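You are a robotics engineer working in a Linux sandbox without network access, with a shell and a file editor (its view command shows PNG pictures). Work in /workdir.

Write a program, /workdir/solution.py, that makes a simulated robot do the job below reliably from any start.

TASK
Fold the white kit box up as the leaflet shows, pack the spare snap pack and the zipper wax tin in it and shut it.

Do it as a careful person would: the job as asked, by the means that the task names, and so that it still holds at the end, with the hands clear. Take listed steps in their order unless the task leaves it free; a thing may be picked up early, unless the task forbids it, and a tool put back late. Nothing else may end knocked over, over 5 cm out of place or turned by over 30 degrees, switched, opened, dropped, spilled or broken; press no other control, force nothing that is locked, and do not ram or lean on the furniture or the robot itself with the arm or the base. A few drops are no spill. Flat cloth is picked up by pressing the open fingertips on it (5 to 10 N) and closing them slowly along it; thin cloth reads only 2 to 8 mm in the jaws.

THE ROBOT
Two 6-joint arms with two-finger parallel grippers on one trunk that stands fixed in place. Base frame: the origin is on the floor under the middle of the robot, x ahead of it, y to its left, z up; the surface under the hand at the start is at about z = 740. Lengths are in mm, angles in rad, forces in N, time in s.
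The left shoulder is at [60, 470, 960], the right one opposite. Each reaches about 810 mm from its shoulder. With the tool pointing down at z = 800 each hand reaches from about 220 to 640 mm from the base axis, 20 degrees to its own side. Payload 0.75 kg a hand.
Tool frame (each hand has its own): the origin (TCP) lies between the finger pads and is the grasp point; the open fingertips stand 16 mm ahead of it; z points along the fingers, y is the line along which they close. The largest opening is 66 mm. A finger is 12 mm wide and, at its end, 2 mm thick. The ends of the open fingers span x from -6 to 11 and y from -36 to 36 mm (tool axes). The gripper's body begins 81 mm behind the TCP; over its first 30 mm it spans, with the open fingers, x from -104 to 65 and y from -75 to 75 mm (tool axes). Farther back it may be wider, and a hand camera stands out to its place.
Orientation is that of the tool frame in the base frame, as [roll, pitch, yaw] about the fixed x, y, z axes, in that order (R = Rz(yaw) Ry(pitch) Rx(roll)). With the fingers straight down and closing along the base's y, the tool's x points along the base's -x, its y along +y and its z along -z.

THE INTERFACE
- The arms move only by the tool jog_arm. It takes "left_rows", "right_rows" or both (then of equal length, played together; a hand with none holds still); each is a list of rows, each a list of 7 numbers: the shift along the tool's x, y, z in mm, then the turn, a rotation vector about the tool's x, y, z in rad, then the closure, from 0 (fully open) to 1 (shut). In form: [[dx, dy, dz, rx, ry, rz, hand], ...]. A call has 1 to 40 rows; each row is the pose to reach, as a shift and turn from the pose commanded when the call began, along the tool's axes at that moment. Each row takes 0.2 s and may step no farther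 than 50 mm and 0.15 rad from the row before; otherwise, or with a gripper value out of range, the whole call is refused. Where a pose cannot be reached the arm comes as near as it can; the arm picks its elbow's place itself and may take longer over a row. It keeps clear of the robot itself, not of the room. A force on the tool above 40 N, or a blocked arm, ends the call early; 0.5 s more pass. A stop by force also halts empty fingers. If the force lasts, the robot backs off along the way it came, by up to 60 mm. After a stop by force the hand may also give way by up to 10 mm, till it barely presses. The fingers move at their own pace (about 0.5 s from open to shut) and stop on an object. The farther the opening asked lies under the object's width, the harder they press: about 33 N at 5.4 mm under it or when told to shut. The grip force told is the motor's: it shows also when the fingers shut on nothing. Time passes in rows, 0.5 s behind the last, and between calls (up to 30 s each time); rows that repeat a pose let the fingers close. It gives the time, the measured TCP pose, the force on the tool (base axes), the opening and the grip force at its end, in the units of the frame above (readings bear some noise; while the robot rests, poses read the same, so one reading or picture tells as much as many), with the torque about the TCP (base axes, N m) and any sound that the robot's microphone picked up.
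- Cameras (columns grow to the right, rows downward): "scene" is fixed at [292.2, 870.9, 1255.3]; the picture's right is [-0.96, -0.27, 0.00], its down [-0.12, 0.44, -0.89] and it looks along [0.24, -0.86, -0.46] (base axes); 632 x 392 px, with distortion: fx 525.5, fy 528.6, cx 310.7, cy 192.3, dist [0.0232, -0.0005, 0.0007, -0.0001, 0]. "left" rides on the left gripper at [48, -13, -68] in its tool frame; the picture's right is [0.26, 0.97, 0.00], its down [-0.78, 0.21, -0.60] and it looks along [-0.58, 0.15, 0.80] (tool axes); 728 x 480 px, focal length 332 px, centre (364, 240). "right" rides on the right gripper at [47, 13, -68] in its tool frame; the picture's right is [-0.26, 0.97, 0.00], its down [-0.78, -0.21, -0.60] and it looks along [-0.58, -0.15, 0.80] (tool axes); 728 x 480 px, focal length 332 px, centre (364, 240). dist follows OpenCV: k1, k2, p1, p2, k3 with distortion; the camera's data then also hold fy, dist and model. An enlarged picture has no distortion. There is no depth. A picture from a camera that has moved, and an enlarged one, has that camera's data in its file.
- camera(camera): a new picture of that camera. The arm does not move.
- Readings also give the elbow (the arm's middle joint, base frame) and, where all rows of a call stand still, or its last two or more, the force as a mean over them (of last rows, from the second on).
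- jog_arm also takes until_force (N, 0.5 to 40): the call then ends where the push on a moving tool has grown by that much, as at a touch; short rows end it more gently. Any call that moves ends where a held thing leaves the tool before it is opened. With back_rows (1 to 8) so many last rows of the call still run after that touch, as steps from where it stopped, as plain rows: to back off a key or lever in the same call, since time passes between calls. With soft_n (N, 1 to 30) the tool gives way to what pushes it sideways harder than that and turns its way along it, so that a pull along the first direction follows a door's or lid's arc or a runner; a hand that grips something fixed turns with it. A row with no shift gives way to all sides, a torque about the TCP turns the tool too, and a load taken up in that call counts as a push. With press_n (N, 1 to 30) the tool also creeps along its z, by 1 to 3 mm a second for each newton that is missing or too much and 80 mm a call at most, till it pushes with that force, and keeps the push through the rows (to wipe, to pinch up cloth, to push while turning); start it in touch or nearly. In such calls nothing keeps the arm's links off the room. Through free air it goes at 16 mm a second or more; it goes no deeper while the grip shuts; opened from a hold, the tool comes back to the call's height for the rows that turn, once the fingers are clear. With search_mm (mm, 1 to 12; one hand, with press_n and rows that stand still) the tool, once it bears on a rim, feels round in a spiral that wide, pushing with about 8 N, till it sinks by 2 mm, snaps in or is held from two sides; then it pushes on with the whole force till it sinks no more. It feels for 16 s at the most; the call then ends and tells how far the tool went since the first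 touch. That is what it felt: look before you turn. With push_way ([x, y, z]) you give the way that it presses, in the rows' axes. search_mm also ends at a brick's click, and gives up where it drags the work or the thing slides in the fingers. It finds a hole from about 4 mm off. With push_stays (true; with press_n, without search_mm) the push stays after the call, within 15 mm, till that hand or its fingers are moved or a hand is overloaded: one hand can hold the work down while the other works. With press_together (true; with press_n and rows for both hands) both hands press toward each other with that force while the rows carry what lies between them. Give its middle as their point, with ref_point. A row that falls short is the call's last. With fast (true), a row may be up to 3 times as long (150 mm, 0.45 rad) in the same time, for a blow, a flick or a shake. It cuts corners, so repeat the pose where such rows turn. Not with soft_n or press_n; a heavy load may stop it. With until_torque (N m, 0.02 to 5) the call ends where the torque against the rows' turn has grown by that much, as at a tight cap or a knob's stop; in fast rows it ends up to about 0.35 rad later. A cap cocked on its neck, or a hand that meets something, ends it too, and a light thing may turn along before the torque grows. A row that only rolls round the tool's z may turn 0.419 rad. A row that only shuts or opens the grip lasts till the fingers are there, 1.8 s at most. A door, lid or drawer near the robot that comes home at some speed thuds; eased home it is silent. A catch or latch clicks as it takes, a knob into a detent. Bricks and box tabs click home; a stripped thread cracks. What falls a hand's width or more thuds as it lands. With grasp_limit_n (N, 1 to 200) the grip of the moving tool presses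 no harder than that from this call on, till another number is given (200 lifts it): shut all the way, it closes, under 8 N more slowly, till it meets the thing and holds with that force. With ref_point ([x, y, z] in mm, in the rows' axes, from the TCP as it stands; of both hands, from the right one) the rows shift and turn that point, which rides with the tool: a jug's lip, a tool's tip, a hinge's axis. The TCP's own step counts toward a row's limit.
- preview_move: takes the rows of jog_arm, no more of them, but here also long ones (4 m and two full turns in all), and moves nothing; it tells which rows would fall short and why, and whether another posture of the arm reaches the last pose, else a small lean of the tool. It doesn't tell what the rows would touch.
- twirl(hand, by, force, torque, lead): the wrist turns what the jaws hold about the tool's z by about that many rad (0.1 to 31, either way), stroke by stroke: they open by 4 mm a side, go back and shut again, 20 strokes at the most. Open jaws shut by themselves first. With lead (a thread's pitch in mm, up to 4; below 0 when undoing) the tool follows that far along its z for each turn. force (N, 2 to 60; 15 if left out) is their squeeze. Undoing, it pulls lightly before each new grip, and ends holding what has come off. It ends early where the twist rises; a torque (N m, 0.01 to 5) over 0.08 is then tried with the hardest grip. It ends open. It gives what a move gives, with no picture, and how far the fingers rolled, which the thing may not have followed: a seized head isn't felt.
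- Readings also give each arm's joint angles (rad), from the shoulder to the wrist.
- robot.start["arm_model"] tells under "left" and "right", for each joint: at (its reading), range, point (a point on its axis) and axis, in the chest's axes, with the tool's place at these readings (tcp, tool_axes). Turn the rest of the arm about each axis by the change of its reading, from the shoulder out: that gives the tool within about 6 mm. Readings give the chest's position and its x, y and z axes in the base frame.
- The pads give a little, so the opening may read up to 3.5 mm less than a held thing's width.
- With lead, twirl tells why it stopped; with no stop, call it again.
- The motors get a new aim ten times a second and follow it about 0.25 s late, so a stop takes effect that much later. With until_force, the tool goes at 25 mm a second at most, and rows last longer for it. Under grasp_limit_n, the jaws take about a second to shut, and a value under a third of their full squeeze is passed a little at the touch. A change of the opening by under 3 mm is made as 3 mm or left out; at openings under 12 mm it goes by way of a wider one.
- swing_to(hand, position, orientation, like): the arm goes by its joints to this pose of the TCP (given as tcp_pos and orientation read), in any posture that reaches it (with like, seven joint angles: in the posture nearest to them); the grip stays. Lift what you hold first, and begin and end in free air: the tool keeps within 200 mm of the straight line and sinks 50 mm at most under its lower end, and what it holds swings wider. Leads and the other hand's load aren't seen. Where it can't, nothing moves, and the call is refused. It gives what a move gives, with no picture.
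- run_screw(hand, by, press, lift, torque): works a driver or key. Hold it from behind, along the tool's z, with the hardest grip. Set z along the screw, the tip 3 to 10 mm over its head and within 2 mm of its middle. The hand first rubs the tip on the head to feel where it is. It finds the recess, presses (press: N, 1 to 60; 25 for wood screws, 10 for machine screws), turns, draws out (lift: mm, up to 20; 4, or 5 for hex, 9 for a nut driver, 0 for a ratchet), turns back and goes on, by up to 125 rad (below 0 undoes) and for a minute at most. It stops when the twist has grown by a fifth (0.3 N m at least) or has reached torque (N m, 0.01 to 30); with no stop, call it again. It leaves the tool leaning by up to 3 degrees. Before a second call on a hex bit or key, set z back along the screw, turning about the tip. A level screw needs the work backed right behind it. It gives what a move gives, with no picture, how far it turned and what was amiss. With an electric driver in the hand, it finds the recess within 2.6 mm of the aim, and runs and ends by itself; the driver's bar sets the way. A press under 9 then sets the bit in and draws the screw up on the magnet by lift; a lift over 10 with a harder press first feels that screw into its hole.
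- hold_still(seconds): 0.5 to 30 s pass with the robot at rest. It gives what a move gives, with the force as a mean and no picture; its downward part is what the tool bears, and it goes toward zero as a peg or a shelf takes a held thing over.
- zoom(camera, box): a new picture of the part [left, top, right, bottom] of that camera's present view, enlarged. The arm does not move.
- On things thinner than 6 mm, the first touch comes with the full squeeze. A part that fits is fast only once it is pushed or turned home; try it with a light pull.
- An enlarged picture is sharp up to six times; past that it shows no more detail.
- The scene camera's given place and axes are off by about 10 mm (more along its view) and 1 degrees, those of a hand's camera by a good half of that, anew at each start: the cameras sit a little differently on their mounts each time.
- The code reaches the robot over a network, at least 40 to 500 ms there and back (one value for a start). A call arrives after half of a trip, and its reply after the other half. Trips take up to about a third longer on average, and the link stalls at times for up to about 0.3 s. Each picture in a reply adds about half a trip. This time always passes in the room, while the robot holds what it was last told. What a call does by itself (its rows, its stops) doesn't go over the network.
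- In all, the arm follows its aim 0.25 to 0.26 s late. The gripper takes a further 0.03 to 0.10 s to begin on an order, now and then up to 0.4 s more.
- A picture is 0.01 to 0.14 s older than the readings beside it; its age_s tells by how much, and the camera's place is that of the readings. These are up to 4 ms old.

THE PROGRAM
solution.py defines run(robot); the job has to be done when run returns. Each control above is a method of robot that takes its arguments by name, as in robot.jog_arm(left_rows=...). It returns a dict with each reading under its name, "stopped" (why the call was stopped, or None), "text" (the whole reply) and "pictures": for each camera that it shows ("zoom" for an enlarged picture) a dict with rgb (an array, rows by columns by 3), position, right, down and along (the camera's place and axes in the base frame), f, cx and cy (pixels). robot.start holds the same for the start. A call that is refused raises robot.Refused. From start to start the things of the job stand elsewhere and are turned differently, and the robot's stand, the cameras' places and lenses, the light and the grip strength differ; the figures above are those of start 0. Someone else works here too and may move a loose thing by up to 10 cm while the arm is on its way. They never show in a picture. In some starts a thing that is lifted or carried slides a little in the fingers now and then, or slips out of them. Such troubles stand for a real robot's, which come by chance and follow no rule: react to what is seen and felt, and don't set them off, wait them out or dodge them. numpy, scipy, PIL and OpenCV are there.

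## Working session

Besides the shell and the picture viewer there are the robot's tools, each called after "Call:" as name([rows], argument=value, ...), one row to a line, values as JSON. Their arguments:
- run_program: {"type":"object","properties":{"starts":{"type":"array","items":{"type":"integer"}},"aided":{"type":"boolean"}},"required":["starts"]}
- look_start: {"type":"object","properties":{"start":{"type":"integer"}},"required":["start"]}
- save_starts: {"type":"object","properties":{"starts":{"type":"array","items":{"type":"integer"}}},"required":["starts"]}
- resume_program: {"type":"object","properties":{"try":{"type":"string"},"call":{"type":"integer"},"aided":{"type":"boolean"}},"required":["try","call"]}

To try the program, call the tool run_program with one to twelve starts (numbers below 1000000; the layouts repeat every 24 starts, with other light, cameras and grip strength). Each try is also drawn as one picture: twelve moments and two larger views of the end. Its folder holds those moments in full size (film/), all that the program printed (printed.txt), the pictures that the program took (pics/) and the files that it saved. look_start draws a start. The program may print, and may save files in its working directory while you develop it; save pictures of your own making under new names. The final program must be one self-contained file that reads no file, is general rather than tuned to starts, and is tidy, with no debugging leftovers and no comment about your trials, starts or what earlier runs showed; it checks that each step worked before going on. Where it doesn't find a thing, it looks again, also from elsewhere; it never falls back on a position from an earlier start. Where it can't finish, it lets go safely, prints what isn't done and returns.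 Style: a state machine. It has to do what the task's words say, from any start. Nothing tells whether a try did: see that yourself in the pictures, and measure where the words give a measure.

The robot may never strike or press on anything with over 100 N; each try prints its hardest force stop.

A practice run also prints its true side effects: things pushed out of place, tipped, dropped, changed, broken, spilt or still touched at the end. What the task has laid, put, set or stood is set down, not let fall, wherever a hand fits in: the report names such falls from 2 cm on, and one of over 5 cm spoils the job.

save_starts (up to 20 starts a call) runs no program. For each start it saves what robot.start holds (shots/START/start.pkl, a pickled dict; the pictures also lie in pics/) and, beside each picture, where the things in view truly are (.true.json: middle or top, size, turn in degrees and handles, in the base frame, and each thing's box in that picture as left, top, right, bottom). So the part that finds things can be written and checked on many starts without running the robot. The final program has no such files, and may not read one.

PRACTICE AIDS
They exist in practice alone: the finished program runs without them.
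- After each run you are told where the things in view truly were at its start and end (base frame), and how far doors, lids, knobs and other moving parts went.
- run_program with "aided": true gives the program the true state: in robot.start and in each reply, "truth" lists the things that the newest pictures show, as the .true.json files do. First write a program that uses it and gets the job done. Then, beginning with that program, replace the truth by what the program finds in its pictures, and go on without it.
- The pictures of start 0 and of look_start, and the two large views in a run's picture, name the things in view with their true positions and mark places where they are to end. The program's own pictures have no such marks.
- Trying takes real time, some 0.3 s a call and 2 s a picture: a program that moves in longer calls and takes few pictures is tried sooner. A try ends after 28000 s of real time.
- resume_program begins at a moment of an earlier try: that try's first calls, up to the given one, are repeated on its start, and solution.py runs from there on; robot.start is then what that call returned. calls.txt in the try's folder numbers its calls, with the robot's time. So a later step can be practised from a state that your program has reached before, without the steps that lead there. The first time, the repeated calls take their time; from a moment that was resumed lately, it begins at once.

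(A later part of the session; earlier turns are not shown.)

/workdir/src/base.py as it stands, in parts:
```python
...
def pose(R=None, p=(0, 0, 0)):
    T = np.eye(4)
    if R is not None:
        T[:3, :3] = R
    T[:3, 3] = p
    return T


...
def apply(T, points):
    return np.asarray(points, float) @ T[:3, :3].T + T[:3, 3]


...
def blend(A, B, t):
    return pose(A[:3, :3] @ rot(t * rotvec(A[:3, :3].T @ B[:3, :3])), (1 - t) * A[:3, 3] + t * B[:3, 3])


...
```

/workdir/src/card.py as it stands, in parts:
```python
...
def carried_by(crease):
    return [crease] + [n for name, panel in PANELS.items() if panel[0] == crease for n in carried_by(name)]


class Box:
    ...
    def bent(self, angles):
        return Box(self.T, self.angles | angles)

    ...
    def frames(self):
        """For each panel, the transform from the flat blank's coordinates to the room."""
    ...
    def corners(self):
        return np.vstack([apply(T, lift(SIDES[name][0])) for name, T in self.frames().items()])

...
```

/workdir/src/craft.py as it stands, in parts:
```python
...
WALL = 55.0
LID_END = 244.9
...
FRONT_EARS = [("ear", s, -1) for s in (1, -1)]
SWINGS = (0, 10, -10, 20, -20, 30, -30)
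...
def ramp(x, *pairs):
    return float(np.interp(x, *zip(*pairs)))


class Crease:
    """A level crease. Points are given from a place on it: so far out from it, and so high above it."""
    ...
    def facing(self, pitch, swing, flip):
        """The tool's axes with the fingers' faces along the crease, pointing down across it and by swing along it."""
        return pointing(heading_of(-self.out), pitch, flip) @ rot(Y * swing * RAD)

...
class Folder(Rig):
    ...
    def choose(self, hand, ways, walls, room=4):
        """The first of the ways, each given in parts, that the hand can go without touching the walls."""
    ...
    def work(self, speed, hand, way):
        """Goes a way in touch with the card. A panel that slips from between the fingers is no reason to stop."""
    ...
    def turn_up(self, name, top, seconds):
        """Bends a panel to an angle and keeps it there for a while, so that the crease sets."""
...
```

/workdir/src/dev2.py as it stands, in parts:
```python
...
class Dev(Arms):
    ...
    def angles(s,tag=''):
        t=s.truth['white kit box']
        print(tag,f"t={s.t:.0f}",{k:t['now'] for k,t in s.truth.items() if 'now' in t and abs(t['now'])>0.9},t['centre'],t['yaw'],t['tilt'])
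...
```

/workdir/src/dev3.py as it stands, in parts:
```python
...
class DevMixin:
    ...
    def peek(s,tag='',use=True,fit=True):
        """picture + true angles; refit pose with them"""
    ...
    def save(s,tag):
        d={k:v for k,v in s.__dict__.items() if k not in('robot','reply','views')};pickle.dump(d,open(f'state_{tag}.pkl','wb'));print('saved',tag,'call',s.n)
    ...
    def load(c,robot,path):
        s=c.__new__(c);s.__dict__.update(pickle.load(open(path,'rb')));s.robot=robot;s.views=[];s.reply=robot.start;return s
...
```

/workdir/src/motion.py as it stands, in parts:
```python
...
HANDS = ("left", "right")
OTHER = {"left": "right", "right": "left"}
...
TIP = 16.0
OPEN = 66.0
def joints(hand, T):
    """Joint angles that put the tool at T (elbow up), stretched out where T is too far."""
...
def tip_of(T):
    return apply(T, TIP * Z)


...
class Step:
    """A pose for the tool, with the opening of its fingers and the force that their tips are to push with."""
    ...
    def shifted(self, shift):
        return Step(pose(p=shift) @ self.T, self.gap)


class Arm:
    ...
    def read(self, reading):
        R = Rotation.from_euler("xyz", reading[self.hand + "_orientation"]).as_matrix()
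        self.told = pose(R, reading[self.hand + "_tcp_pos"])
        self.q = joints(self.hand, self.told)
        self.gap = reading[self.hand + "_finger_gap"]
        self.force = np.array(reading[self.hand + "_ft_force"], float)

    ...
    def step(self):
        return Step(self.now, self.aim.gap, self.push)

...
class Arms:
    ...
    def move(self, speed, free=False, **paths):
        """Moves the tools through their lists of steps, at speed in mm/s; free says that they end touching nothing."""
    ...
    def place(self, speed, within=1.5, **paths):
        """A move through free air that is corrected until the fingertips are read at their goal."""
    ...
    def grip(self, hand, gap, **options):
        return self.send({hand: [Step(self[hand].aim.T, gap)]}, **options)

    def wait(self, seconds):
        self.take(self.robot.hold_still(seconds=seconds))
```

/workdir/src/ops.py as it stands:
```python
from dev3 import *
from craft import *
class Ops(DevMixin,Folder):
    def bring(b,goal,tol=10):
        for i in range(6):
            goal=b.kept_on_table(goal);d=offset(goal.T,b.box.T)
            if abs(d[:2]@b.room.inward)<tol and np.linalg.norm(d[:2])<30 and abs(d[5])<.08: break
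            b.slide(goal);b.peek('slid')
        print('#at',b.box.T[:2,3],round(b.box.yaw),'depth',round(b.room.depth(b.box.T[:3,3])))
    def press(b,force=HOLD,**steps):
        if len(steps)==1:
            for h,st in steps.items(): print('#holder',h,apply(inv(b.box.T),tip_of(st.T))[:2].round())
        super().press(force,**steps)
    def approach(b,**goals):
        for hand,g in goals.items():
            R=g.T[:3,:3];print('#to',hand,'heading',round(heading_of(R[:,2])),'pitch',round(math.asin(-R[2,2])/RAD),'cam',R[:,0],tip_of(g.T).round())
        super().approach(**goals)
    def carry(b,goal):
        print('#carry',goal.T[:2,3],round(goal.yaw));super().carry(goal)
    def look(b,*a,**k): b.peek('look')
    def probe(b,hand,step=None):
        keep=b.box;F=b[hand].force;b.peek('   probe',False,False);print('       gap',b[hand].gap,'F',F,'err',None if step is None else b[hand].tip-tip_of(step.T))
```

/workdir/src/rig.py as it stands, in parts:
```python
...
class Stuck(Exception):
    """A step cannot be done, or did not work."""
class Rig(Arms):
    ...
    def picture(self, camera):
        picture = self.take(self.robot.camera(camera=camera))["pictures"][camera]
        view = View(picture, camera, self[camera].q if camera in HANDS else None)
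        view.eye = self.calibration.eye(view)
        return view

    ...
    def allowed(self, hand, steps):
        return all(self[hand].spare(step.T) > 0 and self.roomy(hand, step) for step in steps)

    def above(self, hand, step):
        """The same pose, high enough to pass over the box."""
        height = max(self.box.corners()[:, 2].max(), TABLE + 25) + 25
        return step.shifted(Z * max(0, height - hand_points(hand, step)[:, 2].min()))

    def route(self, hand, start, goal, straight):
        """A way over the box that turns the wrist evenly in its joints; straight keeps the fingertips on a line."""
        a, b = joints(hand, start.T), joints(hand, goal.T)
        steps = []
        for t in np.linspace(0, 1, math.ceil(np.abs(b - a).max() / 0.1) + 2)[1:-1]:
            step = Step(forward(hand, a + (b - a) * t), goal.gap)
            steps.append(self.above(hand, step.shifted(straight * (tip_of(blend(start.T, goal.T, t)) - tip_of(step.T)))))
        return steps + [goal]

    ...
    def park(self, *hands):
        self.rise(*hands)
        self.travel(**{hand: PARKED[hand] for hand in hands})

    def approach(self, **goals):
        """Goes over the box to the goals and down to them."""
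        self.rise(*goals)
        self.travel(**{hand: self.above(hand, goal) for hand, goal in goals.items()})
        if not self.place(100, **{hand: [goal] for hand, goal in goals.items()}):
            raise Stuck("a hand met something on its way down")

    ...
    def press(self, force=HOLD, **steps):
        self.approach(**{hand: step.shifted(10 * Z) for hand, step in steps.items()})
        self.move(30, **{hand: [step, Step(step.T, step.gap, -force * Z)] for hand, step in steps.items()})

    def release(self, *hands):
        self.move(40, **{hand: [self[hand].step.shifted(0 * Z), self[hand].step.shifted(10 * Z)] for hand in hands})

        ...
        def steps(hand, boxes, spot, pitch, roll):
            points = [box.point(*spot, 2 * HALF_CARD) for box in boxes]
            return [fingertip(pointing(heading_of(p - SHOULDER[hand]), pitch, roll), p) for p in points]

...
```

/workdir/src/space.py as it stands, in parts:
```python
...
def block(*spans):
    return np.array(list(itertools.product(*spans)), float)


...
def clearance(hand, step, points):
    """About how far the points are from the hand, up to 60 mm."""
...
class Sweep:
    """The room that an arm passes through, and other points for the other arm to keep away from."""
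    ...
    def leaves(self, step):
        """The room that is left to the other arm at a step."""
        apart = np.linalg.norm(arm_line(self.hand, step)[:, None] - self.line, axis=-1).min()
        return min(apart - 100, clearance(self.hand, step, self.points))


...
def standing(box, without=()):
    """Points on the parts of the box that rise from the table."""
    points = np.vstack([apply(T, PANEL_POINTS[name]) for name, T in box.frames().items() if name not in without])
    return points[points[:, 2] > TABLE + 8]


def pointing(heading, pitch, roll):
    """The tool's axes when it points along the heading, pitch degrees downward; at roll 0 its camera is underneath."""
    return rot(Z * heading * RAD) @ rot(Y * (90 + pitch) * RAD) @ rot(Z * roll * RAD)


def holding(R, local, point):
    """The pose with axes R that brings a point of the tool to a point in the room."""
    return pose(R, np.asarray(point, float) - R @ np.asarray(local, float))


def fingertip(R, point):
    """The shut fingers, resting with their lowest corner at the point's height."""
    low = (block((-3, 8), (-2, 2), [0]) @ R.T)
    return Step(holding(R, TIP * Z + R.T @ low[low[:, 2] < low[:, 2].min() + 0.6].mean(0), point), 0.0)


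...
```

```bash
cd /workdir; cat src/craft.py
```

```text
from rig import *
# ---8<---
# ---------------------------------------------------------------- folding

WALL = 55.0
LID_END = 244.9
SET = 0.6
FRONT_EARS = [("ear", s, -1) for s in (1, -1)]
SWINGS = (0, 10, -10, 20, -20, 30, -30)
# Where the upper and the lower fingertip go to roll the front wall: how far in from its foot, and how high.
ROLL = [(-96, 40, -97.2, 38.4), (-75, 68, -76.2, 66.4), (-53, 88, -81, 48), (-25, 101, -59, 52), (-1, 104, -36, 54), (19, 100, -18, 51),
        (35, 88, -13, 46), (45, 73, -11, 40), (48, 57, -9, 27), (46, 42, -6, 15), (39, 28, -4.5, 13), (29, 18, -4.5, 13), (17, 13, -4, 13)]


# For a finger that turns a panel up: the panel's length, where along its crease it may be taken, and where it is pushed.
REACH = {"side": (WALL, (-95, 50), (43, -10)), "front": (116, (-74, 74), (43, 0)), "wing": (47.3, (184, 214), (35, 196)),
         "flap": (45.8, (-61, 61), (34, -30)), "back": (178.2, (-76, 76), (165, 0))}
# Where the box may lie for a step: how deep on the table, how turned against the edge, and how far to the left.
STATIONS = {"side": ((45, 52, 38), (-90, -95, -85), (50, 20, 80)), "front": ((46, 40, 52), (0, 6, -6), (0, 30, -30)),
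            "wing": ((180, 186, 174), (90, 95, 85), (0, 30, -30)), "flap": ((122, 116, 104, 92), (20, 16, 12), (-50, -20, -80)),
            "back": ((116, 122, 104, 92, 80), (20, 16, 12, 8), (-50, -20, -80)), "lid": ((120, 100, 150), (0, 15, -15), (70, 100, 40))}


def kind(name):
    return name if isinstance(name, str) else name[0]


def holding_spots(name):
    """Where a finger may hold the card down while the panel is turned up, the best places first."""
    if name == "flap":
        return [(u, v) for v in (168, 156) for u in (35, 50, 20)]
    if kind(name) == "wing":
        return [(-name[1] * u, v) for u in (10, 30, 50) for v in (160, 148)]
    away = {"front": (0, 1), "back": (0, -0.01)}.get(name) or (-name[1], 0)
    spots = itertools.product((-45, -22, 0, 22, 45), (-35, -12, 12, 35))
    return sorted(spots, key=lambda spot: abs(np.dot(spot, away) - 25) + 0.2 * math.hypot(*spot))


def ramp(x, *pairs):
    return float(np.interp(x, *zip(*pairs)))


class Crease:
    """A level crease. Points are given from a place on it: so far out from it, and so high above it."""

    def __init__(self, box, name, along=0.0):
        parent, point, axis, _ = PANELS[name]
        T = box.frames()[parent]
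        self.axis = T[:3, :2] @ axis
        self.out = np.cross(Z, self.axis)
        self.along = T[:3, :2] @ np.abs(axis)
        self.centre = apply(T, lift(point)) + along * self.along

    def at(self, out, height, along=0.0):
        return self.centre + out * self.out + height * Z + along * self.along

    def around(self, radius, angle, behind=2.5, along=0.0):
        """A point behind the panel when that stands at the angle."""
        cosine, sine = math.cos(angle * RAD), math.sin(angle * RAD)
        return self.at(radius * cosine + behind * sine, radius * sine - behind * cosine, along)

    def facing(self, pitch, swing, flip):
        """The tool's axes with the fingers' faces along the crease, pointing down across it and by swing along it."""
        return pointing(heading_of(-self.out), pitch, flip) @ rot(Y * swing * RAD)

    def hand(self):
        """The hand on whose side the panel lies."""
        return "left" if self.out[1] > 0 else "right"


class Folder(Rig):
    """Folds the creases of the box, one hand holding it down while the other works."""

    # -- placing the box for a step

    def station(self, depth, turn, across=0.0):
        """The box with its middle so deep on the table, turned against the edge, and so far to the left."""
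        inward = self.room.inward
        left = np.array([-inward[1], inward[0]])
        ahead = (self.room.edge + depth) * inward
        middle = ahead + left * (across - ahead[1] / left[1])
        return self.kept_on_table(Box.at(*middle, heading_of(inward) + turn, self.box.angles))

    def stations(self, depths, turns, acrosses):
        """All such places, those that are made of the first of each list first."""
        ranked = sorted(itertools.product(*map(enumerate, (depths, turns, acrosses))), key=lambda picks: sum(k for k, _ in picks))
        return (self.station(*(value for _, value in picks)) for picks in ranked)

    def imagine(self, box, plan):
        """What plan gives with the box lying so, or None if it finds no way."""
        trial = copy.copy(self)
        trial.box = box
        try:
            return plan(trial)
        except Stuck:
            return None

    def arrange(self, plan, *places):
        """Gives what plan makes of the box, after moving the box to one of the places if that is needed."""
        for _ in range(5):
            if found := self.imagine(self.box, plan):
                return found
            goal = next((box for box in self.stations(*places) if self.imagine(box, plan)), None)
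            if goal is None:
                raise Stuck("there is no place on the table where the hands have room for it")
            self.carry(goal)
            self.look()
        raise Stuck("the box does not get to where the hands need it")

    def drags(self, path):
        """Ways to pinch a standing wall and take the box along the path, each with how good it is."""
        walls = [((s * 86.5, v), (1, 0), [("side", s)])
                 for v in (0, 25, -25) for s in (1, -1) if self.box.angles["side", s] > 60]
        if self.box.angles["inner"] > 80:
            walls = [((u, -63.3), (0, 1), carried_by("front") + FRONT_EARS) for u in (0, 35, -35)] + walls
        for (k, (spot, normal, names)), hand, tilt, flip in itertools.product(
                enumerate(walls), HANDS, (0, 15, -15, 30, -30), (90, -90)):
            grasp = holding(rot(lift(normal) * tilt * RAD) @ pointing(heading_of(normal), 90, flip), [2.5, 0, TIP], lift(spot, 27))
            way = [Step(box.T @ grasp, 0.0) for box in path]
            way = [Step(way[0].T, 44.0)] + way + [Step(way[-1].T, 30.0)]
            spare = min(self[hand].spare(step.T) for step in way)
            turns = np.abs(np.diff([joints(hand, step.T) for step in way], axis=0)).max()
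            if turns < 0.5 and self.allowed(hand, way + [self.above(hand, way[0]), self.above(hand, way[-1])]):
                if clearance(hand, way[0], standing(self.box, names)) > 4:
                    yield min(spare, 0.3) - abs(tilt) / 150 - k / 100, hand, way

    def carry(self, goal):
        """Drags the box by a wall toward the goal, as far as one hand can take it."""
        path = self.slide_path(goal)
        while not (options := list(self.drags(path))):
            if len(path) <= 2:
                raise Stuck("no hand can take the box there")
            path = path[:max(2, len(path) * 3 // 4)]
        _, hand, way = max(options, key=lambda option: option[0])
        self.approach(**{hand: way[0]})
        self.pinch(hand)
        self.place(90, **{hand: [step.shifted(3 * Z) for step in way[1:-1]] + [way[-2].shifted(Z)]})
        self.grip(hand, way[-1].gap)
        self.box = path[-1]
        self.park(hand)

    # -- one hand holds, the other works

    def choose(self, hand, ways, walls, room=4):
        """The first of the ways, each given in parts, that the hand can go without touching the walls."""
        for parts in ways:
            way = sum(parts, [])
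            if self.allowed(hand, way + [self.above(hand, way[0]), self.above(hand, way[-1])]):
                if all(clearance(hand, step, walls) > room for step in way):
                    return parts
        raise Stuck(f"the {hand} hand finds no room")

    def helper(self, worker, spots, way, bends, height=2 * HALF_CARD):
        """How the other hand can hold the box down, out of the way of the worker and of the panels as they move."""
        walls = np.vstack([standing(self.box.bent(angles)) for angles in [{}] + bends])
        taken = Sweep(worker, [self.above(worker, way[0])] + way + [self.above(worker, way[-1])], walls[walls[:, 2] > TABLE + height + 1])
        return {OTHER[worker]: self.holder(OTHER[worker], [self.box.point(u, v, height) for u, v in spots], taken)}

    def work(self, speed, hand, way):
        """Goes a way in touch with the card. A panel that slips from between the fingers is no reason to stop."""
        for _ in range(4):
            if self.move(speed, **{hand: way}):
                return
            if "left the tool" not in self.reply["stopped"]:
                break
            way = way[np.argmin([np.linalg.norm(tip_of(step.T) - self[hand].tip) for step in way]):]
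        raise Stuck("a finger was stopped")

    def pinch(self, hand):
        self.grip(hand, 0)
        if self[hand].gap < 0.9:
            raise Stuck("the fingers shut on nothing")

    def let_go(self, hand):
        """Lifts the working hand and then the holding one, and takes both out of view."""
        self.rise(hand)
        self.release(OTHER[hand])
        self.park(hand)
        self.park(OTHER[hand])

    def scoops(self, crease, length, span):
        """Places along a panel's edge where it overhangs the table, with points that lead a finger under it there."""
        slope = self.room.inward @ crease.along[:2]
        for overhang in (22, 18, 30):
            along = -(self.room.depth(crease.at(length - 6, 0)) + overhang) / math.copysign(max(abs(slope), 0.1), slope)
            if span[0] < along < span[1] and abs(slope) > 0.5:
                yield along, [crease.at(length + out, height, along) for out, height in ((38, 16), (12, -6), (1, -6), (-7, -3))]

    # -- turning a panel up with one finger

    def shovels(self, name, top):
        """Ways for a finger to get behind a panel, to turn it up to an angle, and to let it spring back."""
        crease, now = Crease(self.box, name), self.box.angles[name]
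        length, span, (radius, middle) = REACH[kind(name)]
        starts = list(self.scoops(crease, length, span)) if now < 25 else [(middle, [])]
        angles = np.linspace(8 if now < 25 else now - 20, top, round(top / 7))
        for swing, pitch, (along, entry), flip in itertools.product(SWINGS, (46, 54), starts, (90, -90)):
            arc = [crease.around(ramp(angle, (30, length - 12), (60, radius)), angle,
                                 ramp(angle, (10, 4), (40, 2.5)), ramp(angle, (25, along), (70, middle))) for angle in angles]
            back = [point for point, angle in zip(arc, angles) if angle > min(SET * (top - 10) - 18, 70)][::-1]
            parts = entry or [arc[0] + 25 * crease.out], arc, back + [back[-1] + 25 * crease.out + 10 * Z]
            yield [[blade(crease.facing(pitch, swing, flip), point, crease.out) for point in part] for part in parts]

    def plan_lift(self, name, top):
        hand = Crease(self.box, name).hand()
        parts = self.choose(hand, self.shovels(name, top), standing(self.box, carried_by(name) + FRONT_EARS * (name == "front")))
        bends = [{name: angle} for angle in np.linspace(0, top, 8)]
        return hand, parts, self.helper(hand, holding_spots(name), sum(parts, []), bends)

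    def turn_up(self, name, top, seconds):
        """Bends a panel to an angle and keeps it there for a while, so that the crease sets."""
        hand, (entry, arc, back), holder = self.arrange(lambda rig: rig.plan_lift(name, top), *STATIONS[kind(name)])
        self.press(**holder)
        self.approach(**{hand: entry[0]})
        self.work(30, hand, entry[1:] + arc[:1])
        self.work(60, hand, arc[1:])
        self.wait(seconds)
        self.probe(hand, arc[-1])
        self.move(80, True, **{hand: back})
        self.box = self.box.bent({name: SET * (top - 10)})
        self.let_go(hand)

    # -- the ears

    def twists(self, name, inward, places, bends):
        """Ways to hold a panel by its faces at a place on its edge, and turn it with the hand."""
        for place, tilt, flip in itertools.product(places, (0, 10, -10, 18, -18), (1, -1)):
            grasp = holding(rot(Z * tilt * RAD) @ axes(lift(inward), y=flip * Z), [2.5, 0, TIP], lift(place) + 16 * lift(inward))
            way = [Step(self.box.bent(angles).frames()[name] @ grasp, 0.0) for angles in bends]
            yield [[Step(way[0].T, 42.0)] + way[1:]]

    def plan_ear(self, s, w):
        side, ear = ("side", s), ("ear", s, w)
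        hand = Crease(self.box, side).hand()
        bends = [{ear: angle, side: ramp(angle, (0, self.box.angles[side]), (40, 85))}
                 for angle in np.linspace(max(self.box.angles[ear], -12), 168, 23)]
        ways = self.twists(ear, (-s, 0), [(s * 139.7, w * v) for v in (101, 94, 87)], bends)
        way, = self.choose(hand, ways, standing(self.box, [side, ear]))
        return hand, way, self.helper(hand, [(-s * u, v) for u, v in ((60, 150), (100, 195), (60, 220))], way, [])

    def fold_ear(self, s, w):
        turns = [-90 + s * turn for turn in (8, 14, 2)]
        hand, way, holder = self.arrange(lambda rig: rig.plan_ear(s, w), (55, 45), turns, (40, 10, 70))
        self.press(**holder)
        self.approach(**{hand: way[0]})
        self.pinch(hand)
        self.work(90, hand, way[1:])
        self.wait(5)
        self.work(90, hand, way[:12:-1])
        self.grip(hand, 24)
        self.box = self.box.bent({("ear", s, w): 90})
        self.let_go(hand)

    # -- the front wall and its roll

    def rolls(self):
        """Ways for one finger to roll the front wall's upper part in, while the other backs the wall."""
        crease = Crease(self.box, "front")
        for swing, flip in itertools.product(SWINGS, (90, -90)):
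            yield [[blade(crease.facing(math.atan2(a - c, b - d) / RAD, swing, flip), crease.at(-a, b), -crease.out,
                          max(0, math.hypot(a - c, b - d) - 2)) for a, b, c, d in ROLL]]

    def plan_roll(self):
        hand = Crease(self.box, "front").hand()
        way, = self.choose(hand, self.rolls(), standing(self.box, carried_by("front") + FRONT_EARS))
        bends = [{"front": 90, "top": angle} for angle in (0, 30, 60, 90, 120)]
        return hand, way, self.helper(hand, [(u, v) for v in (35, 45) for u in (10, -10, 30, -30)], way, bends)

    def roll_front(self):
        """Rolls the wall in and pinches it. Rocking the hand back then lifts the tabs over the floor into their slots."""
        hand, way, holder = self.arrange(lambda rig: rig.plan_roll(), (60, 80, 48), (0, 6, -6), (0, 30, -30))
        crease = Crease(self.box, "front")
        self.press(**holder)
        self.approach(**{hand: way[0]})
        self.work(45, hand, way[1:])
        self.pinch(hand)
        held = self[hand].now
        for _ in range(3):
            self.work(30, hand, [Step(turn_about(tip_of(held) + 9 * crease.out, crease.axis * turn * RAD) @ held, 0.0)
                                 for turn in (-9, 3)])
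            self.probe(hand)
            if self[hand].gap < 10:
                break
        self.grip(hand, 30)
        self.box = self.box.bent({"front": 90, "top": 80, "inner": 100})
        self.let_go(hand)

    def presser(self, spots, height):
        """A hand and a pose for it to press on one of the spots of the box from above."""
        for spot, pitch, hand, turn in itertools.product(spots, (90, 80, 70), HANDS, (0, 180, 90, -90)):
            point = self.box.point(*spot, height)
            lean = rot(np.cross(unit(point - SHOULDER[hand]), Z) * (90 - pitch) * RAD)
            step = fingertip(lean @ pointing(self.box.yaw + turn, 90, 0), point)
            if self.allowed(hand, [step, step.shifted(50 * Z)]) and clearance(hand, step.shifted(8 * Z), standing(self.box)) > 4:
                return {hand: step}
        raise Stuck("no hand can press there")

    def lock_tabs(self):
        goal = self.presser([(0, -62.5)], WALL + 3)
        self.press(14, **goal)
        self.release(*goal)
        self.box = self.box.bent({"top": 92, "inner": 88})
        self.park(*goal)

    # -- shutting

    def closings(self):
        """Ways for a finger to push the back wall upright and the lid down, sliding toward the crease as it goes."""
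        crease = Crease(self.box, "back")
        first = self.box.angles["back"] + self.box.angles["lid"] - 15
        for swing, flip in itertools.product(SWINGS, (90, -90)):
            way = []
            for slope in [*np.linspace(first, 150, 10), 160, 170, 180]:
                back = min(90, slope - ramp(slope, (40, 0), (100, 10)))
                lid = self.box.bent({"back": back, "lid": slope - back}).frames()["lid"]
                point = apply(lid, [0, LID_END - ramp(slope, (70, 14), (140, 36)), -2.5])
                way.append(blade(crease.facing(ramp(slope, (60, 36), (120, 40), (170, 60)), swing, flip), point, crease.out))
            yield [[way[0].shifted(30 * crease.out)] + way]

    def fences(self):
        """Ways to set both open fingertips against the outside of the front wall."""
        crease = Crease(self.box, "front")
        for pitch, roll, lean in itertools.product((36, 28, 44), (180, 0), (0,)):
            step = Step(holding(pointing(heading_of(-crease.out), pitch, roll), [2.5, 0, TIP], crease.at(4, 40)), OPEN)
            yield [[step.shifted(15 * crease.out), step]]

    def plan_shut(self):
        hand = Crease(self.box, "back").hand()
        way, = self.choose(hand, self.closings(), standing(self.box, carried_by("back")))
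        taken = Sweep(hand, way + [self.above(hand, way[-1])])
        fence, = self.choose(OTHER[hand], (parts for parts in self.fences() if taken.leaves(parts[0][-1]) > 6), standing(self.box), -3)
        return hand, way, fence

    def shut(self):
        hand, way, fence = self.arrange(lambda rig: rig.plan_shut(), *STATIONS["lid"])
        self.approach(**{OTHER[hand]: fence[0]})
        self.place(30, **{OTHER[hand]: fence[1:]})
        self.approach(**{hand: way[0]})
        for k in range(1, len(way), 2):
            self.work(50, hand, way[k:k + 2])
            self.probe(hand, way[min(k + 1, len(way) - 1)])
        self.move(30, **{hand: [Step(way[-1].T, OPEN, -6 * Z)]})
        self.probe(hand, way[-1])
        self.wait(5)
        self.box = self.box.bent({"back": 90, "lid": 90, "flap": 90})
        self.move(30, **{hand: [way[-1], way[-1].shifted(15 * Z)]})
        self.probe(hand, way[-1])
        self.park(hand)
        self.move(60, True, **{OTHER[hand]: fence[:1]})
        self.park(OTHER[hand])
```

```bash
cd /workdir; ls runs/056_start15 runs/056_start15/film; cat runs/056_start15/printed.txt | tail -40; cat shots/15/pics/*scene*.true.json | python -c "
import json,sys
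d=json.load(sys.stdin)
for t in d['things']: print(t)
"; ls pics | head -50
```

```text
runs/056_start15:
calls.txt
film
film.png
peeks.pkl
pics
printed.txt
solution.py
state_C.pkl
state_M.pkl
state_U.pkl

runs/056_start15/film:
00_744s.png
01_744s.png
02_784s.png
03_784s.png
04_784s.png
05_831s.png
06_831s.png
07_876s.png
08_876s.png
09_876s.png
10_922s.png
11_922s.png
#holder right [ 52. 174.]
#to right heading 91 pitch 50 cam [ 0.  -0.8 -0.6] [379. 123. 758.]
#to left heading -70 pitch 46 cam [-0.9 -0.3 -0. ] [272. 188. 787.]
   probe #370 t=778 front=90 top=94 inner=86 flap=172 w-=98 w+=96  tilt 0 true-est [ 1.7 -3.7  1.2]
       gap 65.5 F [-7.6 12.1 18.8] err [ 0.7 -1.3  4.3]
 #378 t=796 front=90 top=94 inner=86 flap=103 w-=98 w+=96 moved [ 2.2 -9.1  0.6] fit 0.80 tilt 0 true-est [0.5 1.4 0.6]
saved M call 378
#holder right [-0. 15.]
#to right heading 112 pitch 58 cam [-0.3  0.8  0.5] [386. -54. 754.]
#to left heading -97 pitch 43 cam [-1.  -0.1  0.2] [235. 150. 780.]
   probe #391 t=836 front=90 top=94 inner=86 back=90 lid=9 flap=103 w-=95 w+=96  tilt 0 true-est [ 1.5 -2.6  1.6]
       gap 65.8 F [-5.5  4.6  0. ] err [-3.1  0.8 -3. ]
 #399 t=854 front=90 top=94 inner=86 back=38 flap=102 w-=95 w+=96 moved [ 2.  -5.5  1.1] fit 0.61 tilt 0 true-est [ 1.5 -0.1  0.6]
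saved U call 399
#to right heading 111 pitch 36 cam [-0.2  0.5  0.8] [ 425. -154.  779.]
#to left heading -69 pitch 36 cam [-0.9 -0.4 -0. ] [312. 141. 831.]
   probe #412 t=878 front=90 top=94 inner=86 back=43 flap=104 w-=95 w+=96  tilt 0 true-est [1.5 4.9 0.6]
       gap 65.8 F [ 0.7  1.  -5.3] err [ 1.5 -0.4  1.1]
   probe #414 t=880 front=90 top=94 inner=86 back=43 lid=2 flap=104 w-=95 w+=96  tilt 1 true-est [0.5 4.9 0.6]
       gap 65.8 F [-4.4  5.2  0.6] err [0.6 0.1 0.2]
   probe #416 t=883 front=90 top=94 inner=86 back=77 lid=4 flap=104 w-=95 w+=96  tilt 16 true-est [-2.5 13.9 -0.4]
       gap 65.8 F [-4.1  5.8  1.2] err [-0.2 -0.7 -0.2]
   probe #418 t=885 front=90 top=94 inner=86 back=91 lid=14 flap=104 w-=95 w+=96  tilt 16 true-est [ 6.5  4.9 -0.4]
       gap 66.1 F [-9.8 17.5  7. ] err [3.1 4.  1. ]
   probe #420 t=887 front=90 top=94 inner=86 back=91 lid=60 flap=103 w-=95 e-+=108 w+=96  tilt 12 true-est [ 3.5  5.9 -0.4]
       gap 65.8 F [-6.7 10.4  2.1] err [1.  0.9 0.7]
   probe #422 t=888 front=90 top=94 inner=86 back=91 lid=77 flap=103 w-=95 e-+=108 w+=96  tilt 0 true-est [ 5.5  0.9 -0.4]
       gap 65.8 F [-7.4 12.   1.9] err [0.9 0.9 0.2]
   probe #424 t=890 front=90 top=94 inner=86 back=91 lid=87 flap=103 w-=95 e-+=108 w+=96  tilt 0 true-est [ 5.5  0.9 -0.4]
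       gap 65.8 F [-5.9  8.3  3.2] err [ 2.  -0.3  1.7]
   probe #426 t=891 front=90 top=94 inner=86 back=90 lid=93 flap=102 w-=95 e-+=108 w+=96  tilt 0 true-est [ 3.5  4.9 -0.4]
       gap 65.0 F [ 4.6 -7.  10.5] err [-0.7  4.5 -9.4]
   probe #429 t=898 front=90 top=94 inner=86 back=87 lid=81 flap=103 w-=95 e-+=108 w+=96  tilt 0 true-est [ 3.5  4.9 -0.4]
       gap 65.8 F [ 0.7 -0.9 -3.1] err [ 0.8 -0.  16.3]
 #435 t=911 front=90 top=94 inner=86 back=50 lid=55 flap=103 w-=95 w+=96 moved [ 5.9  0.6 -1.6] fit 0.67 tilt 0 true-est [-0.4  4.2  0.1]
saved C call 435
 #437 t=922 front=90 top=94 inner=86 back=50 lid=55 flap=103 w-=95 w+=96 moved [ 0.1 -0.2  0. ] fit 0.68 tilt 0 true-est [-0.5  4.4  0.1]
{'name': 'white kit box', 'centre': [457.0, 19.0, 741.0], 'size': [173.0, 133.0, 3.0], 'yaw': 12.0, 'tilt': 0, 'foot_top_z': [740.0, 743.0], 'box': [254, 237, 363, 274]}
{'name': 'spare snap pack', 'centre': [515.0, -270.0, 749.0], 'size': [68.0, 46.0, 18.0], 'yaw': -14.0, 'tilt': 0, 'foot_top_z': [740.0, 758.0], 'box': [293, 182, 329, 200]}
{'name': 'white kit box inside', 'top': [457.0, 21.0, 743.0], 'size': [146.0, 96.0], 'yaw': 12.0}
{'name': 'zipper wax tin', 'centre': [335.0, -247.0, 749.0], 'size': [50.0, 50.0, 18.0], 'yaw': 66.0, 'tilt': 0, 'foot_top_z': [740.0, 758.0], 'box': [380, 193, 404, 210]}
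{'name': 'white kit box left back ear', 'centre': [326.0, 86.0, 741.0], 'handles': [[332.0, 111.0, 741.0]], 'moves': 'turns', 'axis': [0.98, 0.21, 0.0], 'pivot': [332.0, 57.0, 741.0], 'now': 0.0, 'shut_open': [90.0, 0.0], 'box': [365, 272, 400, 293]}
{'name': 'white kit box left side', 'centre': [345.0, -4.0, 741.0], 'moves': 'turns', 'axis': [-0.21, 0.98, 0.0], 'pivot': [372.0, 1.0, 741.0], 'now': 0.0, 'shut_open': [90.0, 0.0], 'box': [356, 238, 397, 274]}
{'name': 'white kit box left lid wing', 'centre': [318.0, 180.0, 741.0], 'handles': [[297.0, 190.0, 741.0]], 'moves': 'turns', 'axis': [-0.21, 0.98, 0.0], 'pivot': [339.0, 182.0, 741.0], 'now': 0.0, 'shut_open': [90.0, 0.0], 'box': [364, 293, 406, 340]}
{'name': 'white kit box left front ear', 'centre': [365.0, -95.0, 741.0], 'handles': [[380.0, -115.0, 741.0]], 'moves': 'turns', 'axis': [-0.98, -0.21, 0.0], 'pivot': [358.0, -66.0, 741.0], 'now': -0.0, 'shut_open': [90.0, 0.0], 'box': [356, 224, 386, 238]}
{'name': 'white kit box back wall', 'centre': [437.0, 112.0, 741.0], 'moves': 'turns', 'axis': [0.98, 0.21, 0.0], 'pivot': [443.0, 85.0, 741.0], 'now': -0.0, 'shut_open': [90.0, 0.0], 'box': [250, 273, 366, 293]}
{'name': 'white kit box lid', 'centre': [419.0, 199.0, 741.0], 'moves': 'turns', 'axis': [0.98, 0.21, 0.0], 'pivot': [432.0, 138.0, 741.0], 'now': 0.0, 'shut_open': [90.0, 0.0], 'box': [242, 291, 373, 344]}
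{'name': 'white kit box front wall', 'centre': [476.0, -73.0, 741.0], 'moves': 'turns', 'axis': [-0.98, -0.21, 0.0], 'pivot': [471.0, -46.0, 741.0], 'now': -0.0, 'shut_open': [90.0, 0.0], 'box': [262, 224, 357, 237]}
{'name': 'white kit box wall top', 'centre': [483.0, -103.0, 741.0], 'moves': 'turns', 'axis': [-0.98, -0.21, 0.0], 'pivot': [482.0, -100.0, 741.0], 'now': -0.0, 'shut_open': [90.0, 0.0], 'box': [266, 223, 352, 225]}
{'name': 'white kit box inner wall', 'centre': [489.0, -133.0, 741.0], 'handles': [[493.0, -152.0, 741.0]], 'moves': 'turns', 'axis': [-0.98, -0.21, 0.0], 'pivot': [484.0, -106.0, 741.0], 'now': -0.0, 'shut_open': [90.0, 0.0], 'box': [266, 212, 352, 223]}
{'name': 'white kit box lid flap', 'centre': [401.0, 281.0, 741.0], 'handles': [[398.0, 297.0, 741.0]], 'moves': 'turns', 'axis': [0.98, 0.21, 0.0], 'pivot': [406.0, 259.0, 741.0], 'now': 0.0, 'shut_open': [90.0, 0.0], 'box': [246, 341, 368, 368]}
{'name': 'white kit box right back ear', 'centre': [549.0, 134.0, 741.0], 'handles': [[540.0, 155.0, 741.0]], 'moves': 'turns', 'axis': [0.98, 0.21, 0.0], 'pivot': [556.0, 105.0, 741.0], 'now': 0.0, 'shut_open': [90.0, 0.0], 'box': [217, 271, 252, 293]}
{'name': 'white kit box right side', 'centre': [569.0, 43.0, 741.0], 'moves': 'turns', 'axis': [0.21, -0.98, 0.0], 'pivot': [541.0, 37.0, 741.0], 'now': 0.0, 'shut_open': [90.0, 0.0], 'box': [220, 237, 262, 273]}
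all0.png
all1.png
m.png
m1.png
z.png
```

View /workdir/start0/pics/000_scene.png

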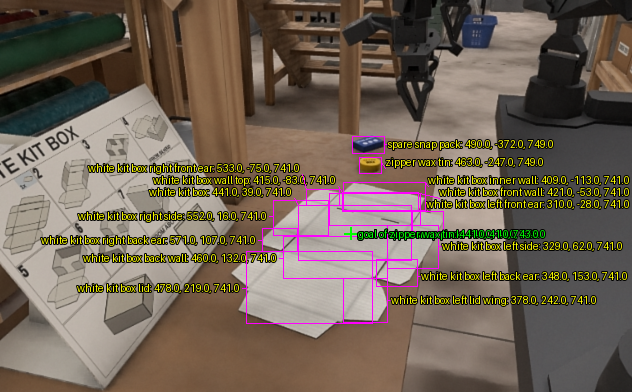

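```bash
cd /workdir; cat mont.py; python mont.py 3 1.0 runs/056_start15/film/0[6-9]*.png runs/056_start15/film/1*.png
```

```text
import sys,glob
from PIL import Image,ImageDraw
# mont.py cols scale files...
cols=int(sys.argv[1]);sc=float(sys.argv[2]);f=[p for a in sys.argv[3:] for p in sorted(glob.glob(a))]
I=[Image.open(p).convert('RGB') for p in f];w=int(max(i.width for i in I)*sc);h=int(max(i.height for i in I)*sc)
W=Image.new('RGB',(w*cols,h*((len(I)+cols-1)//cols)))
for k,i in enumerate(I):
    i=i.resize((int(i.width*sc),int(i.height*sc)),Image.LANCZOS);ImageDraw.Draw(i).text((2,2),f[k].split('/')[-1],fill=(0,255,0));W.paste(i,((k%cols)*w,(k//cols)*h))
W.save('/workdir/pics/m.png');print(W.size,len(I))
(1920, 800) 6
```

View /workdir/pics/m.png

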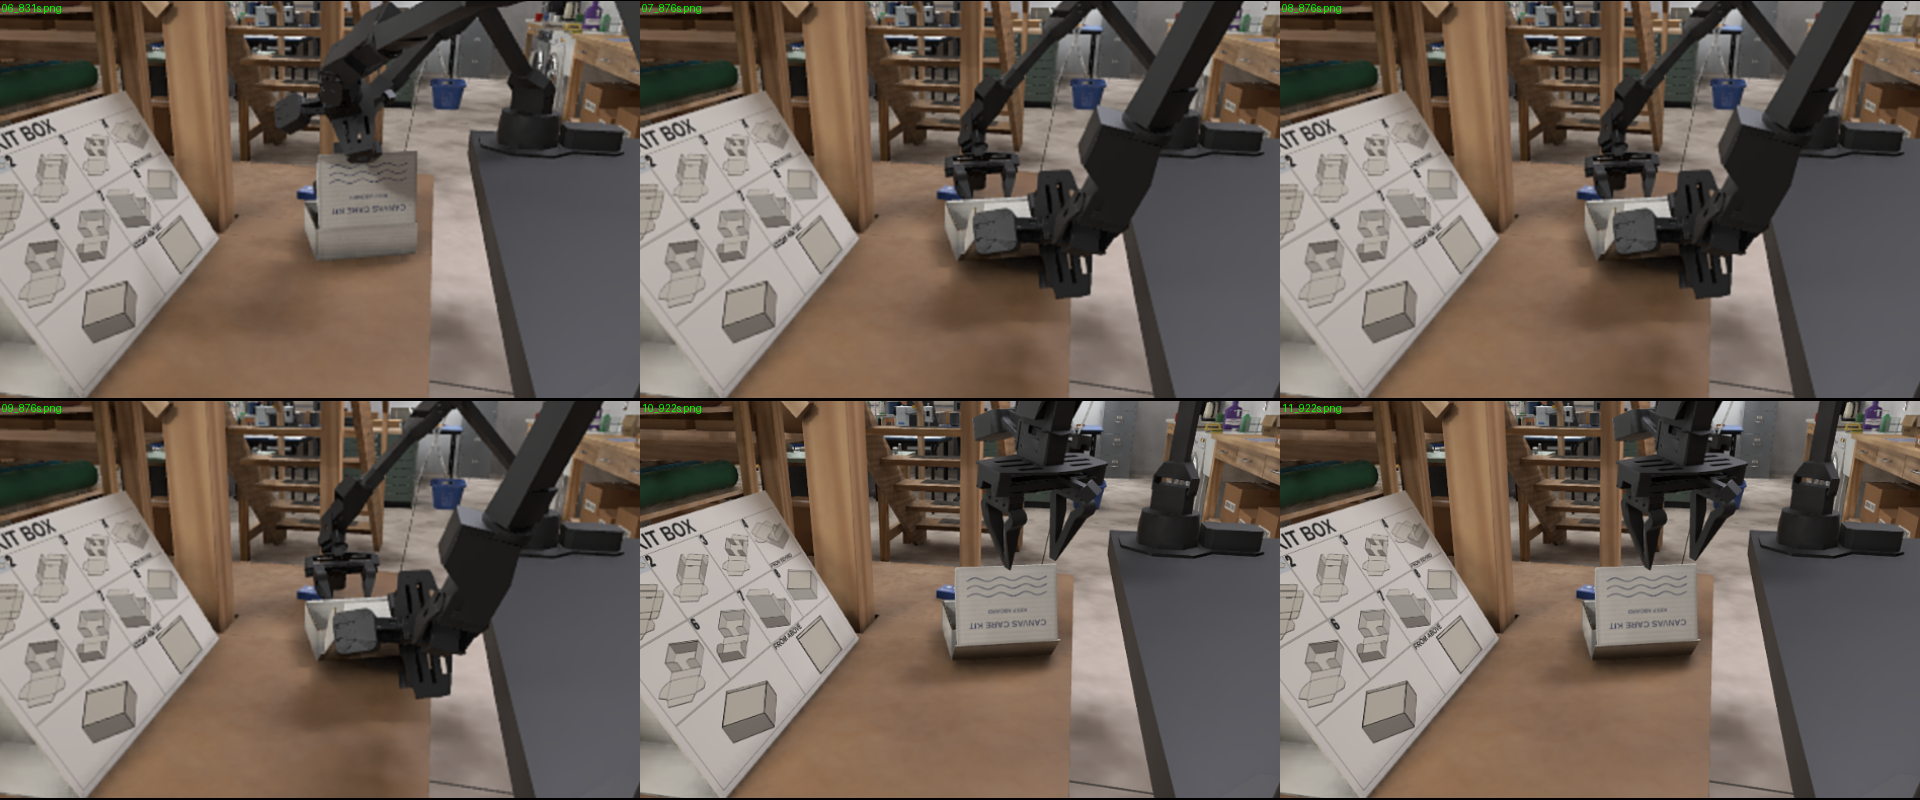

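```bash
cd /workdir
python - <<'E'
import re
s=open('/workdir/src/craft.py').read()
i=s.index('    # -- shutting')
open('/tmp/craft_fence.py','w').write(s)
s=s[:i].rstrip()+'\n'
open('/workdir/src/craft.py','w').write(s)
s=open('/workdir/src/rig.py').read()
s=s.replace('''    def above(self, hand, step):
        """The same pose, high enough to pass over the box."""
        height = max(self.box.corners()[:, 2].max(), TABLE + 25) + 25
''','''    def above(self, hand, step, height=None):
        """The same pose, high enough to pass over the box."""
        height = height or max(self.box.corners()[:, 2].max(), TABLE + 25) + 25
''')
s=s.replace("def route(self, hand, start, goal, straight):","def route(self, hand, start, goal, straight, height=None):")
s=s.replace("steps.append(self.above(hand, step.shifted(straight * (tip_of(blend(start.T, goal.T, t)) - tip_of(step.T)))))",
"shift = straight * (tip_of(blend(start.T, goal.T, t)) - tip_of(step.T))\n            steps.append(self.above(hand, step.shifted(shift), height))")
open('/workdir/src/rig.py','w').write(s)
E
cat > src/pack.py <<'E'
from craft import *
# ---8<---
# ---------------------------------------------------------------- packing and shutting

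SQUEEZE = 14.0
LID, FLAP = 123.25, 45.8


class Item:
    """A thing to pack: its size, where across the box it is to lie, and the pose of its underside's middle."""

    def __init__(self, name, length, width, across):
        self.name, self.length, self.width, self.across = name, length, width, across
        self.T = None

    def grasps(self):
        """Poses of the tool in the thing's frame, each with the turns that the thing may have in the box."""
        turns = range(0, 360, 30 if self.length == self.width else 180)
        for lean, turn in itertools.product((0, 10, -10, 20, -20, 30, -30), turns):
            R = pointing(turn, 90 + lean, 0)
            yield holding(R, [2.5, 0, TIP], Z * (3 + abs(lean) / 10)), (-turn, 180 - turn)


class Packer(Folder):
    def plan_transfer(self, item, side):
        walls = standing(self.box)
        options = []
        for hand, (grasp, turns) in itertools.product(HANDS, item.grasps()):
            pick = Step(item.T @ grasp, OPEN)
            if not self.allowed(hand, [pick, pick.shifted(80 * Z)]) or clearance(hand, pick, walls) < 6:
                continue
            for turn in turns:
                put = Step(self.box.T @ pose(rot(Z * turn * RAD), [side * item.across, 2, 2 * HALF_CARD]) @ grasp, item.width + 9)
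                if self.allowed(hand, [put, put.shifted(80 * Z)]) and clearance(hand, put, walls) > 2:
                    spare = min(0.3, *(self[hand].spare(step.T) for step in (pick, put)))
                    wrist = abs(joints(hand, pick.T)[5] - joints(hand, put.T)[5])
                    options.append((spare - 2 * (1 + grasp[2, 2]) - 0.03 * wrist, hand, pick, put))
        if not options:
            raise Stuck(f"no hand can take the {item.name} to the box")
        return max(options, key=lambda option: option[0])[1:]

    def transfer(self, item, side):
        hand, pick, put = self.plan_transfer(item, side)
        self.approach(**{hand: pick})
        self.grip(hand, 0, grasp_limit_n=SQUEEZE)
        self.probe(hand, pick)
        lifted, over = (Step(step.shifted(75 * Z).T, 0.0) for step in (pick, put))
        self.move(80, True, **{hand: [lifted]})
        self.probe(hand, lifted)
        self.place(150, **{hand: self.route(hand, lifted, over, 1, TABLE + 75)})
        self.place(60, **{hand: [Step(put.shifted(8 * Z).T, 0.0)]})
        self.move(20, **{hand: [Step(put.T, 0.0, -2 * Z)]})
        self.probe(hand, put)
        self.grip(hand, put.gap, grasp_limit_n=200)
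        self.move(60, True, **{hand: [self[hand].step.shifted(70 * Z)]})
        self.park(hand)

    # -- shutting

    def closed_to(self, slope, flap=None):
        """The box with its lid turned so far over from flat, the back wall having gone first."""
        back = min(90, slope - ramp(slope, (40, 0), (100, 10)))
        return self.box.bent({"back": back, "lid": slope - back, "flap": flap or self.box.angles["flap"]})

    def closer(self, slope, swing, flip):
        """The shut fingers on the outside of the lid. They begin at its end and slide toward its crease."""
        point = apply(self.closed_to(slope).frames()["lid"], [0, LID_END - ramp(slope, (60, 12), (125, 63)), -HALF_CARD - 1])
        R = Crease(self.box, "back").facing(ramp(slope, (90, 32), (150, 50)), swing, flip)
        return Step(holding(R, [2.5, 0, TIP], point), 0.0)

    def tucker(self, flap, roll):
        """The shut fingers, their near face upright against the edge of the flap as the lid stands at 150 degrees."""
        edge = apply(self.closed_to(150, flap).frames()["flap"], [0, LID_END + FLAP, -HALF_CARD])
        R = pointing(self.box.yaw + 90, 66, roll)
        corner = max(block((-3, 8), [0], [TIP]), key=lambda p: (R @ p)[2])
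        return Step(holding(R, corner, edge - 9 * Z), 0.0)

    def shut(self):
        box = self.box
        first = box.angles["back"] + box.angles["lid"] - 15
        slopes = [*np.linspace(first, 130, 10), 140, 150, 158, 166, 173, 180]
        hand = Crease(box, "back").hand()
        other = OTHER[hand]
        ways = ([[self.closer(slope, swing, flip) for slope in slopes]] for swing, flip in itertools.product(SWINGS, (90, -90)))
        way, = self.choose(hand, ways, standing(box, carried_by("back")))
        entry = way[0].shifted(30 * box.T[:3, 1])
        spot = box.point(0, -63.3, WALL + 3)
        out = -box.T[:3, 1]
        for roll in (0, 180):
            hold = fingertip(pointing(box.yaw + 90, 48, roll), spot)
            arc = [self.tucker(flap, roll) for flap in np.linspace(box.angles["flap"] - 8, 107, 8)]
            tuck = [hold.shifted(10 * Z + 15 * out), arc[0].shifted(20 * out)]
            taken = Sweep(hand, way[9:14])
            print("#roll", roll, self.allowed(other, [hold] + tuck + arc), [round(taken.leaves(s)) for s in [hold] + tuck + arc],
                  [round(clearance(other, hold, standing(self.closed_to(s), ["front", "top", "inner"] + FRONT_EARS))) for s in (110, 120, 130)])
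            if self.allowed(other, [hold] + tuck + arc):
                break
        self.press(8, **{other: hold})
        self.probe(other, hold)
        self.approach(**{hand: entry})
        self.work(50, hand, way[:5])
        self.probe(hand, way[4])
        self.work(50, hand, way[5:10])
        self.probe(hand, way[9])
        self.release(other)
        self.place(60, **{other: tuck})
        self.probe(hand, way[9])
        self.work(30, hand, way[10:12])
        self.probe(hand, way[11])
        for k in range(0, 8, 2):
            self.work(25, other, arc[k:k + 2])
            self.probe(other, arc[k + 1])
        self.work(20, hand, way[12:14])
        self.probe(hand, way[13])
        self.move(40, True, **{other: [arc[-1].shifted(40 * out + 10 * Z)]})
        self.probe(hand, way[13])
        self.work(20, hand, way[14:])
        self.probe(hand, way[-1])
        self.move(30, **{hand: [Step(way[-1].T, 0.0, -12 * Z)]})
        self.probe(hand, way[-1])
        self.wait(5)
        self.box = self.closed_to(180, 90)
        self.release(hand)
        self.probe(hand, way[-1])
        self.park(other)
        self.park(hand)
E
python - <<'E'
s=open('/workdir/src/ops.py').read()
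s=s.replace("from craft import *","from pack import *").replace("class Ops(DevMixin,Folder)","class Ops(DevMixin,Packer)")
s+='''    def item(b,name):
        it=Item(name,68,46,-31) if 'pack' in name else Item(name,50,50,38)
        b.picture('scene');t=b.truth[name];it.T=pose(rot(Z*t['yaw']*RAD),[*t['centre'][:2],TABLE]);return it
'''
open('/workdir/src/ops.py','w').write(s)
E
cat > solution.py <<'E'
import sys; sys.path.insert(0,'/workdir/src')
from ops import *
def run(robot):
    b=Ops.load(robot,'/workdir/runs/052_start15/state_L.pkl')
    b.turn_up('back',97,4);b.peek();b.save('U')
    for n in ('spare snap pack','zipper wax tin'):
        b.transfer(b.item(n),1);b.peek()
        print(n,apply(inv(b.box.T),b.truth[n]['centre']),b.truth[n]['yaw']-b.box.yaw)
    b.save('P')
    b.shut();b.peek();b.save('C')
    b.wait(10);b.peek()
E
python mock.py 15
```

```text
#holder right [-0. 15.]
#to right heading 112 pitch 58 cam [-0.3  0.8  0.5] [384. -45. 754.]
#to left heading -98 pitch 43 cam [-1.  -0.1  0.2] [235. 160. 780.]
#to right heading 166 pitch 90 cam [ 1.  -0.2 -0. ] [ 513. -269.  743.]
#to right heading -24 pitch 80 cam [ 0.9 -0.4  0.2] [ 333. -246.  744.]
#roll 0 True [49, 60, 51, 39, 34, 31, 28, 22, 18, 13, 9] [46, 46, 26]
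#holder right [  0. -57.]
#to right heading 110 pitch 48 cam [ 0.3 -0.7 -0.7] [ 409. -112.  813.]
#to left heading -70 pitch 32 cam [-0.9 -0.3 -0. ] [314. 159. 840.]
15 ok 96 calls 163 s; cpu 12
```

```bash
cd /workdir; cat solution.py; ls runs | tail -3
```

```text
import sys; sys.path.insert(0,'/workdir/src')
from ops import *
def run(robot):
    b=Ops.load(robot,'/workdir/runs/052_start15/state_L.pkl')
    b.turn_up('back',97,4);b.peek();b.save('U')
    for n in ('spare snap pack','zipper wax tin'):
        b.transfer(b.item(n),1);b.peek()
        print(n,apply(inv(b.box.T),b.truth[n]['centre']),b.truth[n]['yaw']-b.box.yaw)
    b.save('P')
    b.shut();b.peek();b.save('C')
    b.wait(10);b.peek()
054_start15
055_start15
056_start15
```

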